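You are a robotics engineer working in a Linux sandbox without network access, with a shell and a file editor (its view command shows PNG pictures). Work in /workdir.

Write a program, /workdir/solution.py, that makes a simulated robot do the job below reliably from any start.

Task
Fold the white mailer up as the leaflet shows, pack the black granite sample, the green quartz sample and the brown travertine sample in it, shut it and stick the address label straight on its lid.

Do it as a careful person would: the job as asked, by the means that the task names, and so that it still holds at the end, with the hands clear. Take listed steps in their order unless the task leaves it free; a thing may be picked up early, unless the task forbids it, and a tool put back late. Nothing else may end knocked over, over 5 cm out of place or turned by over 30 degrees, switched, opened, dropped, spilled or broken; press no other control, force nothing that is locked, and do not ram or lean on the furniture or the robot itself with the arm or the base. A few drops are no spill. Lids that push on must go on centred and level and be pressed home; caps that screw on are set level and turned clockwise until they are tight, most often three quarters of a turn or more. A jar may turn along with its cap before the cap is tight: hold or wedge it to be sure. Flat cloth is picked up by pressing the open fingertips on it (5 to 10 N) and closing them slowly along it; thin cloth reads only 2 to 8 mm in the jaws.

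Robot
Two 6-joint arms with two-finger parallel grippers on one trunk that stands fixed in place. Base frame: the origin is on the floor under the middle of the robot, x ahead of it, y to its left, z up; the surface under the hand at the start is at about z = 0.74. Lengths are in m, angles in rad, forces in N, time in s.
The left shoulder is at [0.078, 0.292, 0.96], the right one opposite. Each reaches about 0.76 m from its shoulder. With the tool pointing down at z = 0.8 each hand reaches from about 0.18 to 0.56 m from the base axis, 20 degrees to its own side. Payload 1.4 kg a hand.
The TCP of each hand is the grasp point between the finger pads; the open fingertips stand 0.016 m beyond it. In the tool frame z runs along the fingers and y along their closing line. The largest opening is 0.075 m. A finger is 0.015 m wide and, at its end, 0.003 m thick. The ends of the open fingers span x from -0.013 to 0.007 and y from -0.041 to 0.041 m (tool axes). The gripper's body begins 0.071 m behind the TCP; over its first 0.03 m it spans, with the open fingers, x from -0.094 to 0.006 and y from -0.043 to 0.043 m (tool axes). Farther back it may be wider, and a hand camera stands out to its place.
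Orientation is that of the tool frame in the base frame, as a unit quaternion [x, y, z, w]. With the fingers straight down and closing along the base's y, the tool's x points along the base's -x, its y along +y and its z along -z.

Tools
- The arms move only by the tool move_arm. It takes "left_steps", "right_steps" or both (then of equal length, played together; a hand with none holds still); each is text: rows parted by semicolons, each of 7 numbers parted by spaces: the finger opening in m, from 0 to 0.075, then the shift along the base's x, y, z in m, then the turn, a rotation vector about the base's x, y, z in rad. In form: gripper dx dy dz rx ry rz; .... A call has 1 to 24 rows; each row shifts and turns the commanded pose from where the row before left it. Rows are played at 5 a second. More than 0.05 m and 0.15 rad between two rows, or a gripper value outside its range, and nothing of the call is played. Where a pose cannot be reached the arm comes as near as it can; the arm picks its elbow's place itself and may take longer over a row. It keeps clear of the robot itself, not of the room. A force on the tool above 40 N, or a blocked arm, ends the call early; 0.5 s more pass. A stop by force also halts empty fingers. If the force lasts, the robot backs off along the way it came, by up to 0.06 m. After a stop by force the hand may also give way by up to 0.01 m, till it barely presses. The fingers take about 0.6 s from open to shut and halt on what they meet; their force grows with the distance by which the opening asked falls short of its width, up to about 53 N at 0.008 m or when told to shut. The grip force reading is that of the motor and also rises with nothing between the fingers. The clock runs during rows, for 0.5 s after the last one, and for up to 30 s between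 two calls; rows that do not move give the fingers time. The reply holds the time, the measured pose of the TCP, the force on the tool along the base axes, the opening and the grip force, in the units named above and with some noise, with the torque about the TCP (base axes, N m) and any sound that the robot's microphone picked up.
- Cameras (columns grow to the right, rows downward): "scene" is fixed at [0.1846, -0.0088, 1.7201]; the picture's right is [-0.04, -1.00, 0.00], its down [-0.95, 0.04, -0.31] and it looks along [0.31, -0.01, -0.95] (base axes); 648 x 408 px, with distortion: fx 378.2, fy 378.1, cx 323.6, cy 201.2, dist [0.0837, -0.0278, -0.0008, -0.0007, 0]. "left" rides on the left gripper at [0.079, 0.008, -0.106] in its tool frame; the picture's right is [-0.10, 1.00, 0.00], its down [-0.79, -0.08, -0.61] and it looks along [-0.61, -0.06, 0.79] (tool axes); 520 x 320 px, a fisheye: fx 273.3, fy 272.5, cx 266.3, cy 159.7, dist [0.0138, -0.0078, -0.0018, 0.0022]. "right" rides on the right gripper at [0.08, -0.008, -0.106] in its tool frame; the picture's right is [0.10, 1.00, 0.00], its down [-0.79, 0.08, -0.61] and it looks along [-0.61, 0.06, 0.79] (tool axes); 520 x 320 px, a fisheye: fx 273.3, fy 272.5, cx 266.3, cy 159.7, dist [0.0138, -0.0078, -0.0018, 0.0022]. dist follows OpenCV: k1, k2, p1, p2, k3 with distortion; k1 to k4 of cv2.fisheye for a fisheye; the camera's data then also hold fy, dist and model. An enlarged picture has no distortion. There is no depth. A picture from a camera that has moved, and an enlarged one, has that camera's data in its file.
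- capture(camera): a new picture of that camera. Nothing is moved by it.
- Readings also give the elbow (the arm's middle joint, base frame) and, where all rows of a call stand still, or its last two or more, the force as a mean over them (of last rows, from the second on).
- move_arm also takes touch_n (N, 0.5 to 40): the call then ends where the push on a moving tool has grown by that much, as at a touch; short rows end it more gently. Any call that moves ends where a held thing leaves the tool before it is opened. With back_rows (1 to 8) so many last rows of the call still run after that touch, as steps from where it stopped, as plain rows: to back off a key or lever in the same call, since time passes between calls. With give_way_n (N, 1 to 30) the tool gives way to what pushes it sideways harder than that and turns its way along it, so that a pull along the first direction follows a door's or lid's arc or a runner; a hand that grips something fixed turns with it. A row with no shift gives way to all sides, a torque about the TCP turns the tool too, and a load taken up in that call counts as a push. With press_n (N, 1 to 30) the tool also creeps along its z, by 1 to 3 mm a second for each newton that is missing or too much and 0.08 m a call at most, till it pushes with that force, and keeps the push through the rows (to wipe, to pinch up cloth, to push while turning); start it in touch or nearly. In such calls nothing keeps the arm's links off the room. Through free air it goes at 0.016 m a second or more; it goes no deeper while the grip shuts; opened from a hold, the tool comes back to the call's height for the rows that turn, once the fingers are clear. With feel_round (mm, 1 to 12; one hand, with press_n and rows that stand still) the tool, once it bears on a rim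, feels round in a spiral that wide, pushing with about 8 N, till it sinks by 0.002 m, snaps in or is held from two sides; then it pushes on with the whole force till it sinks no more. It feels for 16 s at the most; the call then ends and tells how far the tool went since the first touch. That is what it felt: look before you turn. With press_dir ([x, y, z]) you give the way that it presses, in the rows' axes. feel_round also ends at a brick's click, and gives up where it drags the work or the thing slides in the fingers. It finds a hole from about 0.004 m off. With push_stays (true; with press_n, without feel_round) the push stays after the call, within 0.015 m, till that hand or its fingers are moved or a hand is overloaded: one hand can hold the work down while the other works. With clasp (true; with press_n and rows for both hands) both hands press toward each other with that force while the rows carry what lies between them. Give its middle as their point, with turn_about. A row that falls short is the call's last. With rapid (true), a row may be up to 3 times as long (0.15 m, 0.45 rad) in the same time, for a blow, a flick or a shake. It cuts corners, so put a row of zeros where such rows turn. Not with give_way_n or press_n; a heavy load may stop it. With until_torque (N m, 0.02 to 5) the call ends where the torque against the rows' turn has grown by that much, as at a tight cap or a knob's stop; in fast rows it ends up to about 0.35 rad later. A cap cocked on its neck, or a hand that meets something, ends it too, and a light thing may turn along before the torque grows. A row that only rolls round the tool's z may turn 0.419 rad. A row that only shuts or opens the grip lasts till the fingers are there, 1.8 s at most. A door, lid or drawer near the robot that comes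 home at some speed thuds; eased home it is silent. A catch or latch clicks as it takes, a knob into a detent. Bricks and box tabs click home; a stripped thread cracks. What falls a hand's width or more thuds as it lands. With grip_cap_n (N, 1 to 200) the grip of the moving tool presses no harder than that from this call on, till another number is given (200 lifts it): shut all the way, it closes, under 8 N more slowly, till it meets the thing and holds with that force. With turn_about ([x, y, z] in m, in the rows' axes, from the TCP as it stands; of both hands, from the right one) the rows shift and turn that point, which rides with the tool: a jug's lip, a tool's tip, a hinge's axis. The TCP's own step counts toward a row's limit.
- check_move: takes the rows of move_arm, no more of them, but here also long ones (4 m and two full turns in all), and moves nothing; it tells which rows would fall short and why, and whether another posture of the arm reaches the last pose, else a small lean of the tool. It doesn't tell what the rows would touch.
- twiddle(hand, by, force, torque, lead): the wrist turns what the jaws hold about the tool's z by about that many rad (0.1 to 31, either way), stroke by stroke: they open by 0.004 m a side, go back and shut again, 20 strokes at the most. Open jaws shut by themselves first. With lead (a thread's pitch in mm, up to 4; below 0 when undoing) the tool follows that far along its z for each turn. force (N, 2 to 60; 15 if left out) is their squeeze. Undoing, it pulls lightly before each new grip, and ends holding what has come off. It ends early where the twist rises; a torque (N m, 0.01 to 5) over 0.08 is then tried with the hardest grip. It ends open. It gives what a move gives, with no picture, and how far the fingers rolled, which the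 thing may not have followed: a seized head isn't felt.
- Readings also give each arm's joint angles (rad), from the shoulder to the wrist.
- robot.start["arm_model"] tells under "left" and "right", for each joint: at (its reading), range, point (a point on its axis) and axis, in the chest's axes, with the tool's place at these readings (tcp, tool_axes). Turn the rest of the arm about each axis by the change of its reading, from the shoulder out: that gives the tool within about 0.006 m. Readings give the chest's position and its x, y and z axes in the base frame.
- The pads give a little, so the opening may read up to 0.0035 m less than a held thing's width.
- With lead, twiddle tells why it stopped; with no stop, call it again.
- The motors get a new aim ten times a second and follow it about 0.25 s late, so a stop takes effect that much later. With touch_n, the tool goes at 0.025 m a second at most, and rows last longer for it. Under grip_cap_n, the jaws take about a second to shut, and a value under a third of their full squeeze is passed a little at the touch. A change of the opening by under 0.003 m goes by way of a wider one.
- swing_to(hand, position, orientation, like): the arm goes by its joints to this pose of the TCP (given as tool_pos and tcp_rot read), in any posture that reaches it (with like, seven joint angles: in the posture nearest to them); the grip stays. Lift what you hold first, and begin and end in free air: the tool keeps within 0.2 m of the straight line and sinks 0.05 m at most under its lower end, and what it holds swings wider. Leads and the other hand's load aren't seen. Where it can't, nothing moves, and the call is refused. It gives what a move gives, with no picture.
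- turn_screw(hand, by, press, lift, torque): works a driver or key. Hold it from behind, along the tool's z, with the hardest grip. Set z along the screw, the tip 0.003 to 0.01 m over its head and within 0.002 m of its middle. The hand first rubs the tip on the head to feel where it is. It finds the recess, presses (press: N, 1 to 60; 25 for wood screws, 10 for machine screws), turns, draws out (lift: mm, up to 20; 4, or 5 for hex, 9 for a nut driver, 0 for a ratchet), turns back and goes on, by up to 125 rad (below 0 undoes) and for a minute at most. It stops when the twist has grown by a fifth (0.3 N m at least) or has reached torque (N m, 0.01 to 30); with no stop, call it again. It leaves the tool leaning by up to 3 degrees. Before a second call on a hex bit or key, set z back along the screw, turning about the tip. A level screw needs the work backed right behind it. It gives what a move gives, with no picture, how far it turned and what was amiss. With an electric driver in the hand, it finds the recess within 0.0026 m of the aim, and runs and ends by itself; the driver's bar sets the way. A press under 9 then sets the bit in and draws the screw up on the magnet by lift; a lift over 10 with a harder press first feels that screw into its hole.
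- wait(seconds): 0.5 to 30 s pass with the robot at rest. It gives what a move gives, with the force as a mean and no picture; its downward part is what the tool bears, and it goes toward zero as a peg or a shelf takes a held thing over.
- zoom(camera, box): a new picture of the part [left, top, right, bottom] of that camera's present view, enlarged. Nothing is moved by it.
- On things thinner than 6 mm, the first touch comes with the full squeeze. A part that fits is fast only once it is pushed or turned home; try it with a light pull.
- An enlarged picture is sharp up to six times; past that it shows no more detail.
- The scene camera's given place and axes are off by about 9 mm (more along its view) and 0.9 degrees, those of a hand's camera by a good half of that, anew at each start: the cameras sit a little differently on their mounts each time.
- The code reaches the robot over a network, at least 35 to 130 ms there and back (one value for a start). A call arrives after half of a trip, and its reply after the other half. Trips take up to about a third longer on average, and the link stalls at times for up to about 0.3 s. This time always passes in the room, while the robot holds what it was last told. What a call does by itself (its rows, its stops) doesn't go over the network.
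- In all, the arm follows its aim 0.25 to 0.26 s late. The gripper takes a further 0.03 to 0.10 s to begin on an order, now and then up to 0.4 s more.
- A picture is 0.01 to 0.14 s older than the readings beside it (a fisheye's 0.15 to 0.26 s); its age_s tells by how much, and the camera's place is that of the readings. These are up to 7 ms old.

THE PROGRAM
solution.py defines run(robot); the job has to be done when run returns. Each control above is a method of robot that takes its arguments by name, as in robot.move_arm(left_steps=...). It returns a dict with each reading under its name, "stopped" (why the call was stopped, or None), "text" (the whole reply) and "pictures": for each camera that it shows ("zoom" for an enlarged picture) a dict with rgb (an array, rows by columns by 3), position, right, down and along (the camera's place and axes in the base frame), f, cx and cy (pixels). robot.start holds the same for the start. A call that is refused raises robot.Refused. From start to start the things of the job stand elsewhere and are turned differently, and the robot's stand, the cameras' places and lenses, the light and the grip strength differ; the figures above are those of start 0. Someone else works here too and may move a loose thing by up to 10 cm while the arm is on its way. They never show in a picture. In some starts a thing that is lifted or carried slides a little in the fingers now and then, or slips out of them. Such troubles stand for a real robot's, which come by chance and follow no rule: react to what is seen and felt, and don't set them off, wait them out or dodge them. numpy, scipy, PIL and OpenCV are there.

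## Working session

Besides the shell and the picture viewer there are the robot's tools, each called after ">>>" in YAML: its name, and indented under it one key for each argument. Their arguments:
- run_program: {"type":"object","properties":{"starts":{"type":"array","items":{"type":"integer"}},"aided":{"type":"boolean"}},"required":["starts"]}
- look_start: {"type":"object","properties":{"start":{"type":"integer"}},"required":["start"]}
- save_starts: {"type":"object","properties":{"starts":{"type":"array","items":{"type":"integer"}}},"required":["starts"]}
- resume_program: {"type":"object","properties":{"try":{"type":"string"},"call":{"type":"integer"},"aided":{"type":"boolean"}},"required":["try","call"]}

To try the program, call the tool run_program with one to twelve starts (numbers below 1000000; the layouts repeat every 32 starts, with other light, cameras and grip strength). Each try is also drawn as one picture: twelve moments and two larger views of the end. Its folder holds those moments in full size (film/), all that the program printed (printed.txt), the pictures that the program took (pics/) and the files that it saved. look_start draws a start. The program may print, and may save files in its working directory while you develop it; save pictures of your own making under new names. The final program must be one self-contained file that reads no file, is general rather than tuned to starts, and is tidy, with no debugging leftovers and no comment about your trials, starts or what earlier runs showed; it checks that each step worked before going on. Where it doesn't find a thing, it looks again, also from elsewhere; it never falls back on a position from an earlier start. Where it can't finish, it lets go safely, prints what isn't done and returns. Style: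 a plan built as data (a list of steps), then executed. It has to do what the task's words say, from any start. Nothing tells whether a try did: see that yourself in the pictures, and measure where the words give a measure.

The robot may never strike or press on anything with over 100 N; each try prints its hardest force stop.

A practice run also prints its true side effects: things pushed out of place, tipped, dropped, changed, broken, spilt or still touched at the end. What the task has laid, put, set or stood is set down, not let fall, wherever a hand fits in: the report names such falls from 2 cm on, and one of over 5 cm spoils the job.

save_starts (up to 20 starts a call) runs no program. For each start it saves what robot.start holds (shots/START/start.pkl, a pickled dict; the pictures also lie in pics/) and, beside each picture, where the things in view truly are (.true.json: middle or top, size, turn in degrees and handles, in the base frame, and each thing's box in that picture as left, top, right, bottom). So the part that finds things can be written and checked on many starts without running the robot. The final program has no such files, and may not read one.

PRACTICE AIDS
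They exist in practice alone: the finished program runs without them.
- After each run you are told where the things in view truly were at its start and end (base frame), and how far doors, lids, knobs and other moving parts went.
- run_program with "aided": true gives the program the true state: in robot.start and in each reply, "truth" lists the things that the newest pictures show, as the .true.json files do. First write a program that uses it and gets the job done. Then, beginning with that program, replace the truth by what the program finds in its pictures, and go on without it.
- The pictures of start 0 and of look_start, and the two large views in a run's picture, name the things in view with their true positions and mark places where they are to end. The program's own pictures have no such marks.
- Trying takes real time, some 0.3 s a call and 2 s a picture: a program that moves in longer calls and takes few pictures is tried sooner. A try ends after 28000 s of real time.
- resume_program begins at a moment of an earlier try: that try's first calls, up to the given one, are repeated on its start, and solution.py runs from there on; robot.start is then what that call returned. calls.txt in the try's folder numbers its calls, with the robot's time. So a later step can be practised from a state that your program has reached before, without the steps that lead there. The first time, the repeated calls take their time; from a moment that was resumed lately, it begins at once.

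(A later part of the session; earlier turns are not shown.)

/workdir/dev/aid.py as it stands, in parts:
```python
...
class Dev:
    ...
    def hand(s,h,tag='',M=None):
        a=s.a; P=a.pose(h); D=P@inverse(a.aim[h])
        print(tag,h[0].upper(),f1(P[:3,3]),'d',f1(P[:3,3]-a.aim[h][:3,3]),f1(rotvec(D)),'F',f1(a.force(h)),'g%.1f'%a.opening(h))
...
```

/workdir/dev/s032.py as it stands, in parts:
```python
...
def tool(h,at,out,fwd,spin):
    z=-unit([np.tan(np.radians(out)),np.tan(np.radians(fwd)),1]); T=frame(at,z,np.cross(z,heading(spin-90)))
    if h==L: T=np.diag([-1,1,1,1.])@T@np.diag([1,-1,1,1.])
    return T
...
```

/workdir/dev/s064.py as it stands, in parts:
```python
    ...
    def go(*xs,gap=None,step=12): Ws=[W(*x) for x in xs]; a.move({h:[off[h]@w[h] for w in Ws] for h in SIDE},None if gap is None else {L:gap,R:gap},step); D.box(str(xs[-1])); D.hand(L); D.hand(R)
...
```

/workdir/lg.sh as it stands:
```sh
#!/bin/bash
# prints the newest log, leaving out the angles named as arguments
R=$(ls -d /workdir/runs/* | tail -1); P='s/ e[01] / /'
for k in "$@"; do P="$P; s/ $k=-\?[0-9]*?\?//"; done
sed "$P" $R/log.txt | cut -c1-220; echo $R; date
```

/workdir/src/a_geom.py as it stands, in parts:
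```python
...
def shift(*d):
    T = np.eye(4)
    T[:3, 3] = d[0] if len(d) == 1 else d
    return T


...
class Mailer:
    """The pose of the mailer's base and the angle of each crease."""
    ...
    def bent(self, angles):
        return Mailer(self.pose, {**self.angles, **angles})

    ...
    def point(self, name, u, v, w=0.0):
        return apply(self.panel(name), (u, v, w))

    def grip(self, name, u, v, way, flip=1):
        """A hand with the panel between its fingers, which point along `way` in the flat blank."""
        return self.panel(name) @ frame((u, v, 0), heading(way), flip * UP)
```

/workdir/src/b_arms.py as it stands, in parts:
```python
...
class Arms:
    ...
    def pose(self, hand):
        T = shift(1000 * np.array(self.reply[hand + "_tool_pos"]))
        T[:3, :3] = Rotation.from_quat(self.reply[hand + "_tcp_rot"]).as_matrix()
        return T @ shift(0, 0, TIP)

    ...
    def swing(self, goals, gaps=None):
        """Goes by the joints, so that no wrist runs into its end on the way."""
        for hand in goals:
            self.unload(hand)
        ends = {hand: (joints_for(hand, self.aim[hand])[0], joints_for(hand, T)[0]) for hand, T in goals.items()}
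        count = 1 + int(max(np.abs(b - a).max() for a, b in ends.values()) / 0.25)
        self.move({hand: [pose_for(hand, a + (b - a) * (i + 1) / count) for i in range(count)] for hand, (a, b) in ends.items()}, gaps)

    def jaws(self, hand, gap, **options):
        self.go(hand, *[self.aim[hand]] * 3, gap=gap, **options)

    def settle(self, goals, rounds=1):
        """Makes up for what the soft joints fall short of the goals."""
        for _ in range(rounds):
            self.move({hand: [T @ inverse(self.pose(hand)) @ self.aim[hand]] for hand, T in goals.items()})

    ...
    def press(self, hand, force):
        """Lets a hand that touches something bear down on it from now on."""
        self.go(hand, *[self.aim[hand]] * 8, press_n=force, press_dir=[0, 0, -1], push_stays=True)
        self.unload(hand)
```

```bash
cd /workdir
cat >> dev/s064.py <<'E'
def twist2(D,la=28,peak=62):
    a=D.a; M=D.M(); off=shift((a.aim[R]-M.bent({'lid':la,'flap':0}).grip('flap',38,233+25,270,1))[:3,3]); print(f1(off[:3,3]))
    def G(f,la=la): return M.bent({'lid':la,'flap':f}).grip('flap',38,233+25,270,1)
    a.go(R,*[shift(0,0,-3)@off@G(f) for f in (10,20,30,40,50,peak)],step=12); D.box('twist'); D.hand(R); D.r.wait(seconds=5)
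    a.go(R,*[shift(0,0,-3)@off@G(f,l) for f,l in ((53,35),(44,42),(36,49))],step=12); D.box('closer'); D.hand(R)
    D.r.wait(seconds=4); a.go(R,off@G(36,45)); a.jaws(R,40); D.box('open'); a.go(R,a.aim[R]@shift(0,0,-55)); D.box('twisted')
def tuck(D):
    a=D.a; M=D.M()
    def F(v,h,tilt): return M.pose@tool(R,(28,v,h-1.5),12,-tilt,0)
    def T(la,w=5): return M.pose@tool(L,Mailer(np.eye(4),{**M.angles,'lid':la}).point('lid',35,128.5+80,-w),40,-10,0)
    S=F(-120,185,0); a.swing({R:shift(-20,0,0)@S},{R:0}); a.go(R,S); a.settle({R:S}); off=shift((a.aim[R]-S)[:3,3]); D.box('over flap')
    for x in ((-118,150,0),(-114,125,3),(-104,105,8),(-88,94,18),(-70,91,28),(-54,90,36),(-40,90,40)):
        a.go(R,off@F(*x),step=8); D.box(str(x))
    D.hand(R); S=T(34,25); a.swing({L:shift(0,0,30)@S},{L:0}); a.go(L,S); a.settle({L:S}); ol=shift((a.aim[L]-S)[:3,3]); D.box('over lid')
    for x in (45,52,58,65):
        a.go(L,ol@T(x),step=6); D.box(str(x))
    a.go(R,a.aim[R]@shift(0,0,-60)); D.box('R out')
    a.go(L,ol@T(72),ol@T(80),ol@T(86),step=8); D.box('86'); D.hand(L); a.go(L,ol@T(100),touch_n=9); D.box('touch'); D.hand(L); a.press(L,14); D.box('pressed'); D.r.wait(seconds=8)
    a.go(L,shift(0,0,60)@a.aim[L],step=6); D.box('off'); D.r.wait(seconds=5); D.box('later')
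E
```

```text
(no output)
```

>>> resume_program:
  try: "064_start12"
  call: 314
  aided: true

```text
start 12: the program ran to its end; ended at 653 s after 34 calls; force stops 0; side effects: none; picture: runs/066_start12/film.png
truly, at the start (base frame, m): white mailer middle [0.388, -0.075, 0.741], turned -77.0 degrees; black granite sample middle [0.343, 0.238, 0.748], turned 100.0 degrees; white mailer inside top [0.392, -0.074, 0.743], turned -77.0 degrees; green quartz sample middle [0.49, 0.26, 0.748], turned -29.0 degrees; brown travertine sample middle [0.6, 0.201, 0.748], turned 55.0 degrees; address label middle [0.621, -0.328, 0.8], turned -96.0 degrees; white mailer front wall middle [0.299, -0.095, 0.741], turned to -0.0 degrees (shut 90.0, open 0.0); white mailer left inner wall middle [0.342, 0.122, 0.741], turned to 0.0 degrees (shut 90.0, open 0.0); white mailer left wall top middle [0.351, 0.083, 0.741], turned to 0.0 degrees (shut 90.0, open 0.0); white mailer right front ear middle [0.323, -0.197, 0.741], turned to -0.0 degrees (shut 90.0, open 0.0); white mailer left front ear middle [0.277, 0.006, 0.741], turned to -0.0 degrees (shut 90.0, open 0.0); white mailer left outer wall middle [0.361, 0.043, 0.741], turned to -0.0 degrees (shut 90.0, open 0.0); white mailer right outer wall middle [0.415, -0.193, 0.741], turned to -0.0 degrees (shut 90.0, open 0.0); white mailer left back ear middle [0.452, 0.047, 0.741], turned to 0.0 degrees (shut 90.0, open 0.0); white mailer back wall middle [0.477, -0.054, 0.741], turned to -0.0 degrees (shut 90.0, open 0.0); white mailer right wall top middle [0.424, -0.233, 0.741], turned to 0.0 degrees (shut 90.0, open 0.0)
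truly, at the end (base frame, m): white mailer middle [0.484, -0.106, 0.741], turned -101.0 degrees; black granite sample middle [0.489, -0.101, 0.751], turned 79.0 degrees; white mailer inside top [0.488, -0.107, 0.743], turned -101.0 degrees; green quartz sample middle [0.489, -0.103, 0.767], turned -101.0 degrees; brown travertine sample middle [0.493, -0.106, 0.783], turned 79.0 degrees; address label middle [0.621, -0.328, 0.8], turned -96.0 degrees; white mailer right lid wing middle [0.489, -0.198, 0.858], turned to 50.9 degrees (shut 90.0, open 0.0); white mailer right wall top middle [0.469, -0.185, 0.817], turned to 88.1 degrees (shut 90.0, open 0.0); white mailer right front ear middle [0.437, -0.179, 0.779], turned to 89.4 degrees (shut 90.0, open 0.0); white mailer right outer wall middle [0.468, -0.188, 0.779], turned to 89.6 degrees (shut 90.0, open 0.0); white mailer tuck flap middle [0.482, -0.106, 0.936], turned to 32.5 degrees (shut 90.0, open 0.0); white mailer front wall middle [0.428, -0.095, 0.778], turned to 85.1 degrees (shut 90.0, open 0.0); white mailer lid middle [0.526, -0.114, 0.866], turned to 23.4 degrees (shut 90.0, open 0.0); white mailer back wall middle [0.54, -0.117, 0.779], turned to 86.0 degrees (shut 90.0, open 0.0); white mailer left wall top middle [0.5, -0.028, 0.816], turned to 94.0 degrees (shut 90.0, open 0.0); white mailer left lid wing middle [0.523, -0.023, 0.858], turned to 52.2 degrees (shut 90.0, open 0.0)
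truly, parts that move: white mailer front wall turns from 90 (shut) to 0 (open) degrees: -0 at the start, -0 to 85.2 on the way, 85.1 at the end; white mailer left inner wall turns from 90 (shut) to 0 (open) degrees: 0 at the start, 0 to 85.4 on the way, 85.4 at the end; white mailer left wall top turns from 90 (shut) to 0 (open) degrees: 0 at the start, 0 to 95 on the way, 94 at the end; white mailer right front ear turns from 90 (shut) to 0 (open) degrees: -0 at the start, -0 to 89.4 on the way, 89.4 at the end; white mailer left front ear turns from 90 (shut) to 0 (open) degrees: -0 at the start, -0 to 91.1 on the way, 89.4 at the end; white mailer left outer wall turns from 90 (shut) to 0 (open) degrees: -0 at the start, -0 to 90.4 on the way, 89.6 at the end; white mailer right outer wall turns from 90 (shut) to 0 (open) degrees: -0 at the start, -0 to 89.6 on the way, 89.6 at the end; white mailer left back ear turns from 90 (shut) to 0 (open) degrees: 0 at the start, 0 to 0 on the way, 0 at the end
```

```bash
cd /workdir; ./lg.sh RBE RFE RI RO RT LBE LFE LI LO LT back
```

```text
(4 -2 2)
      ! twist2:43 R joint -0 
   twist t=582 (429 -72 742) (-96 0 0) flap=60 front=85 LW=86 lid=30 RW=87
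 R (406 -113 916) d (-6 -5 7) (-2 0 -2) F (-3 -0 8) g2.2
   closer t=590 (426 -67 742) (-95 0 0) flap=37 front=85 LW=88 lid=50 RW=88
 R (377 -107 897) d (-5 -3 8) (-1 -1 -1) F (-3 0 7) g2.2
   open t=596 (430 -68 742) (-95 0 0) flap=32 front=85 LW=88 lid=42 RW=88
   twisted t=598 (430 -68 742) (-95 0 0) flap=33 front=85 LW=88 lid=35 RW=88
   over flap t=604 (430 -68 742) (-95 0 0) flap=33 front=85 LW=83 lid=25 RW=84
   (-118, 150, 0) t=605 (430 -68 742) (-95 0 0) flap=34 front=85 LW=83 lid=25 RW=84
      ! tuck:52 R body -11 flap
   (-114, 125, 3) t=607 (432 -69 742) (-94 0 0) flap=60 front=85 LW=83? lid=23 RW=82
      ! tuck:52 R body -4 flap
   (-104, 105, 8) t=608 (437 -69 742) (-92 0 0) flap=71 front=85 LW=83? lid=23 RW=82
   (-88, 94, 18) t=610 (441 -70 742) (-90 0 0) flap=71 front=85 LW=82 lid=23 RW=82
   (-70, 91, 28) t=611 (445 -71 742) (-88 0 0) flap=66 front=85 LW=82 lid=23 RW=82
   (-54, 90, 36) t=613 (446 -71 742) (-88 0 0) flap=62 front=85 LW=82? lid=22 RW=82
   (-40, 90, 40) t=614 (446 -71 742) (-87 0 0) flap=63 front=85 LW=82? lid=22 RW=81
 R (387 -91 832) d (-0 0 1) (0 0 -0) F (-2 -2 1) g0.0
      ! tuck:53 L fing -9 LW L body -13 flap
   over lid t=620 (476 -100 742) (-94 0 0) flap=32 front=85 LW=48 lid=21 RW=81?
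   45 t=622 (476 -100 742) (-94 0 0) flap=32 front=85 LW=48 lid=21 RW=81?
   52 t=623 (476 -100 742) (-94 0 0) flap=32 front=85 LW=48 lid=21 RW=81?
   58 t=624 (476 -100 742) (-94 0 0) flap=32 front=85 LW=48 lid=21 RW=81?
   65 t=625 (476 -100 742) (-94 0 0) flap=32 front=85 LW=48 lid=21 RW=81?
   R out t=626 (476 -100 742) (-95 0 0) e2 flap=32 front=85 LW=48 lid=21 RW=81?
      ! tuck:57 L fing -5 LW
   86 t=628 (476 -100 742) (-95 0 0) e2 flap=32 front=85 LW=48 lid=21 RW=81?
 L (411 -31 830) d (1 0 2) (-0 0 -0) F (-0 1 1) g0.0
      ! tuck:57 L body -5 LW L fing -5 LW
   touch t=630 (480 -102 742) (-98 0 0) flap=32 front=85 LW=54 lid=23 RW=81?
 L (411 -34 819) d (0 0 0) (0 -0 0) F (-1 0 1) g0.0
      ! tuck:57 L fing -4 LW
   pressed t=632 (484 -105 742) (-100 0 0) flap=32 front=85 LW=56 lid=23 RW=81?
   off t=643 (484 -106 742) (-101 0 0) flap=32 front=85 LW=52 lid=23 RW=51
   later t=643 (484 -106 742) (-101 0 0) flap=32 front=85 LW=52 lid=23 RW=51
/workdir/runs/066_start12
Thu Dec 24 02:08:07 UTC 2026
```

```bash
cd /workdir; ls; ls dev src; wc -l dev/*.py src/*.py
```

```text
dev
lg.sh
mont.py
pics
runs
shots
solution.py
src
start0
dev:
__pycache__
aid.py
e1.py
fast.py
fit.py
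geo.py
kin.py
lay.py
lib0.py
mon.py
ov.py
plan.py
s025.py
s027.py
s030.py
s032.py
s034.py
s040.py
s042.py
s044.py
s047.py
s051.py
s055.py
s056.py
s059.py
s064.py
see.py
t1.py
xp.py

src:
a_geom.py
b_arms.py
   64 dev/aid.py
   30 dev/e1.py
  113 dev/fast.py
   24 dev/fit.py
   43 dev/geo.py
   25 dev/kin.py
   21 dev/lay.py
   67 dev/lib0.py
   29 dev/mon.py
   23 dev/ov.py
   89 dev/plan.py
   36 dev/s025.py
   36 dev/s027.py
   13 dev/s030.py
   25 dev/s032.py
   38 dev/s034.py
   17 dev/s040.py
   29 dev/s042.py
   35 dev/s044.py
   26 dev/s047.py
   27 dev/s051.py
    8 dev/s055.py
   33 dev/s056.py
   24 dev/s059.py
   58 dev/s064.py
    1 dev/see.py
   10 dev/t1.py
   35 dev/xp.py
  135 src/a_geom.py
  130 src/b_arms.py
 1244 total
```

```bash
cd /workdir; cat src/a_geom.py src/b_arms.py
```

```text
"""Folds the mailer, packs the three stone samples, shuts the lid and sticks the label on.

Lengths are in mm and angles in degrees; poses are 4 x 4 matrices.  A hand's pose is that of
the point between its fingertips.  The mailer's frame has u to the right and v toward the lid.
"""
import re

import cv2
import numpy as np
from scipy import ndimage, optimize
from scipy.spatial.transform import Rotation

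L, R = "left", "right"
SIDE = {L: -1, R: 1}
OTHER = {L: R, R: L}
EX, EY, UP = np.eye(3)
TABLE = 740.0
CARD = 3.0
TIP = 16.0
WIDE = 75.0


# ---------------------------------------------------------------- geometry

def unit(v):
    v = np.asarray(v, float)
    return v / np.linalg.norm(v)


def shift(*d):
    T = np.eye(4)
    T[:3, 3] = d[0] if len(d) == 1 else d
    return T


def turn(axis, angle, about=(0, 0, 0)):
    T = np.eye(4)
    T[:3, :3] = Rotation.from_rotvec(unit(axis) * np.radians(angle)).as_matrix()
    T[:3, 3] = about - T[:3, :3] @ about
    return T


def frame(at, z, y):
    z = unit(z)
    y = unit(y - z * np.dot(y, z))
    T = shift(at)
    T[:3, :3] = np.column_stack([np.cross(y, z), y, z])
    return T


def inverse(T):
    return np.linalg.inv(T)


def apply(T, points):
    return np.asarray(points, float) @ T[:3, :3].T + T[:3, 3]


def rotvec(T):
    return np.degrees(Rotation.from_matrix(T[:3, :3]).as_rotvec())


def heading(angle):
    return np.array([np.cos(np.radians(angle)), np.sin(np.radians(angle)), 0.0])


def yaw_of(T):
    return np.degrees(np.arctan2(T[1, 0], T[0, 0]))


def wrap(angle, period=360.0):
    return (angle + period / 2) % period - period / 2


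def lying(x, y, yaw, z=TABLE + CARD / 2):
    return shift(x, y, z) @ turn(UP, yaw)


# ---------------------------------------------------------------- the mailer

def blank():
    """The panels of the flat blank: name -> (parent, point on the crease, way out, outline)."""
    def both(half):
        return half + [(-u, v) for u, v in half[::-1]]

    panels = {
        "base": (None, None, None, both([(83.2, -54), (83.2, 54)])),
        "front": ("base", (0, -54), (0, -1), both([(80.3, -128.5), (80.3, -54)])),
        "back": ("base", (0, 54), (0, 1), both([(80.3, 54), (80.3, 128.5)])),
        "lid": ("back", (0, 128.5), (0, 1), both([(72.3, 128.5), (72.3, 233)])),
        "flap": ("lid", (0, 233), (0, 1), both([(67.3, 233), (67.3, 279), (60.9, 294.6), (45.3, 301)])),
    }
    ear = [(80, 57), (129.3, 57), (129.3, 110.5), (104.5, 125), (80, 126)]
    wing = [(72.3, 130.3), (96, 136.6), (114, 149), (137.5, 175.5), (137.5, 203), (72.3, 225.5)]
    for side, s in SIDE.items():
        for name, parent, at, outline in (
                ("outer", "base", 83.2, [(83.2, -55.2), (158.2, -55.2), (158.2, 55.2), (83.2, 55.2)]),
                ("top", side + " outer", 158.2, [(158.2, -51), (165, -51), (165, 51), (158.2, 51)]),
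                ("inner", side + " top", 165, [(165, -51), (237.3, -48), (237.3, 48), (165, 51)]),
                ("back ear", "back", 80, ear),
                ("front ear", "front", 80, [(u, -v) for u, v in ear[::-1]]),
                ("wing", "lid", 72.3, wing)):
            panels[side + " " + name] = (parent, (s * at, 0), (s, 0), [(s * u, v) for u, v in outline[::s]])
    return panels


PANELS = blank()


class Mailer:
    """The pose of the mailer's base and the angle of each crease."""

    def __init__(self, pose, angles=None):
        self.pose = pose
        self.angles = dict(angles or {})

    def bent(self, angles):
        return Mailer(self.pose, {**self.angles, **angles})

    def at(self, pose):
        return Mailer(pose, self.angles)

    def panel(self, name):
        """The transform from the flat blank to where this panel is."""
        parent, point, out, _ = PANELS[name]
        if parent is None:
            return self.pose
        return self.panel(parent) @ turn(np.cross([*out, 0], UP), self.angles.get(name, 0.0), np.array([*point, 0.0]))

    def point(self, name, u, v, w=0.0):
        return apply(self.panel(name), (u, v, w))

    def grip(self, name, u, v, way, flip=1):
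        """A hand with the panel between its fingers, which point along `way` in the flat blank."""
        return self.panel(name) @ frame((u, v, 0), heading(way), flip * UP)


# ---------------------------------------------------------------- the arms

SHOULDER = {L: np.array([60.0, 300, 960]), R: np.array([60.0, -300, 960])}
UPPER_ARM, FOREARM, WRIST_LINK = 264.0, np.array([245.0, 60.0]), 74.0
WRIST = np.array([-44.0, 0, -182.3])


class Trouble(Exception):
    """A step did not work out."""


def joints_for(hand, T):
    """The arm's joint angles (rad) for a hand pose, and how many degrees they keep from their ends."""
    wrist = apply(T, WRIST) - SHOULDER[hand]
    swing = np.arctan2(wrist[1], wrist[0])
    out = heading(np.degrees(swing))
    z = T[:3, 2]
    sideways = np.arcsin(np.clip(z @ np.cross(UP, out), -1, 1))
    pitch = np.arctan2(-z[2], z @ out)
    top = np.sin(pitch) * out + np.cos(pitch) * UP
    roll = np.arctan2(np.cross(T[:3, 0], top) @ z, -T[:3, 0] @ top)
    far = wrist @ out - 20 - WRIST_LINK * np.cos(pitch)
    high = wrist[2] + WRIST_LINK * np.sin(pitch)
    span, lower = np.hypot(far, high), np.linalg.norm(FOREARM)
    lift = np.arctan2(far, high) - np.arccos(np.clip((UPPER_ARM ** 2 + span ** 2 - lower ** 2) / (2 * UPPER_ARM * span), -1, 1))
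    slope = np.arctan2(UPPER_ARM * np.cos(lift) - high, far - UPPER_ARM * np.sin(lift)) + np.arctan2(FOREARM[1], FOREARM[0])
    q = np.array([swing, lift, slope - lift + np.pi / 2, pitch - slope, sideways, roll])
    spare = np.array([170, 103, 86.5, 88, 88, 118]) - np.abs(np.degrees(q) - [0, 15, 88.5, 0, 0, 0])
    return q, min(spare.min(), UPPER_ARM + lower - 8 - span)


def pose_for(hand, q):
    out = heading(np.degrees(q[0]))

    def axes(slope):
        return np.cos(slope) * out - np.sin(slope) * UP, np.sin(slope) * out + np.cos(slope) * UP

    slope = q[1] + q[2] - np.pi / 2
    along, top = axes(slope + q[3])
    wrist = SHOULDER[hand] + 20 * out + UPPER_ARM * axes(q[1])[1] + FOREARM @ axes(slope) + WRIST_LINK * along
    z = np.cos(q[4]) * along + np.sin(q[4]) * np.cross(UP, out)
    return frame(wrist, z, np.cross(top, z)) @ turn(UP, np.degrees(q[5])) @ shift(-WRIST)


class Arms:
    """Moves the hands through poses and keeps track of what they were last told."""

    def __init__(self, robot):
        self.robot = robot
        self.reply = robot.start
        self.carrying = False
        self.aim = {hand: self.pose(hand) for hand in SIDE}
        self.gap = {hand: min(WIDE, self.opening(hand)) for hand in SIDE}

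    def pose(self, hand):
        T = shift(1000 * np.array(self.reply[hand + "_tool_pos"]))
        T[:3, :3] = Rotation.from_quat(self.reply[hand + "_tcp_rot"]).as_matrix()
        return T @ shift(0, 0, TIP)

    def opening(self, hand):
        return 1000 * self.reply[hand + "_opening"]

    def force(self, hand):
        return np.array(self.reply[hand + "_wrist_force"])

    def _rows(self, paths, gaps, step):
        """The rows of move_arm for these poses, and for each row the number of the pose it leads to."""
        rows, leads_to = {hand: [] for hand in paths}, []
        for i in range(len(next(iter(paths.values())))):
            legs = {}
            for hand, poses in paths.items():
                a, b = (T @ shift(0, 0, -TIP) for T in (poses[i - 1] if i else self.aim[hand], poses[i]))
                legs[hand] = np.r_[(b - a)[:3, 3] / 1000, np.radians(rotvec(b @ inverse(a)))]
            size = max(max(np.linalg.norm(leg[:3]) * 1000, np.linalg.norm(leg[3:]) * 220) for leg in legs.values())
            count = max(1, int(np.ceil(size / step)))
            leads_to += [i] * count
            for hand, leg in legs.items():
                rows[hand] += [" ".join("%.6f" % x for x in (gaps[hand][i] / 1000, *leg / count))] * count
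        return rows, leads_to

    def move(self, paths, gaps=None, step=30, **options):
        """Runs the hands through their lists of poses; True where a touch ended it."""
        gaps = {hand: np.broadcast_to((gaps or {}).get(hand, self.gap[hand]), len(poses)) for hand, poses in paths.items()}
        rows, leads_to = self._rows(paths, gaps, step)
        self.gap.update({hand: gaps[hand][-1] for hand in paths})
        for first in range(0, len(leads_to), 24):
            self.reply = self.robot.move_arm(**{hand + "_steps": ";".join(rows[hand][first:first + 24]) for hand in rows}, **options)
            why = self.reply["stopped"]
            short = "out of reach" in self.reply["text"]
            if why or short:
                self.aim.update({hand: self.pose(hand) for hand in paths})
                if why and "left the tool" in why and not self.carrying:
                    row = re.search(r"row (\d+)", why)
                    rest = leads_to[min(first + (int(row.group(1)) if row else 1), len(leads_to)) - 1]
                    return self.move({hand: paths[hand][rest:] for hand in paths}, {hand: gaps[hand][rest:] for hand in paths}, step, **options)
                if short or "touch_n" not in options:
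                    raise Trouble(why or "a pose is out of reach")
                return True
        self.aim.update({hand: poses[-1] for hand, poses in paths.items()})
        return False

    def go(self, hand, *poses, gap=None, **options):
        return self.move({hand: poses}, None if gap is None else {hand: gap}, **options)

    def swing(self, goals, gaps=None):
        """Goes by the joints, so that no wrist runs into its end on the way."""
        for hand in goals:
            self.unload(hand)
        ends = {hand: (joints_for(hand, self.aim[hand])[0], joints_for(hand, T)[0]) for hand, T in goals.items()}
        count = 1 + int(max(np.abs(b - a).max() for a, b in ends.values()) / 0.25)
        self.move({hand: [pose_for(hand, a + (b - a) * (i + 1) / count) for i in range(count)] for hand, (a, b) in ends.items()}, gaps)

    def jaws(self, hand, gap, **options):
        self.go(hand, *[self.aim[hand]] * 3, gap=gap, **options)

    def settle(self, goals, rounds=1):
        """Makes up for what the soft joints fall short of the goals."""
        for _ in range(rounds):
            self.move({hand: [T @ inverse(self.pose(hand)) @ self.aim[hand]] for hand, T in goals.items()})

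    def unload(self, hand):
        """Takes the place of a hand that bears nothing as what it was told."""
        self.aim[hand] = self.pose(hand)

    def press(self, hand, force):
        """Lets a hand that touches something bear down on it from now on."""
        self.go(hand, *[self.aim[hand]] * 8, press_n=force, press_dir=[0, 0, -1], push_stays=True)
        self.unload(hand)
```

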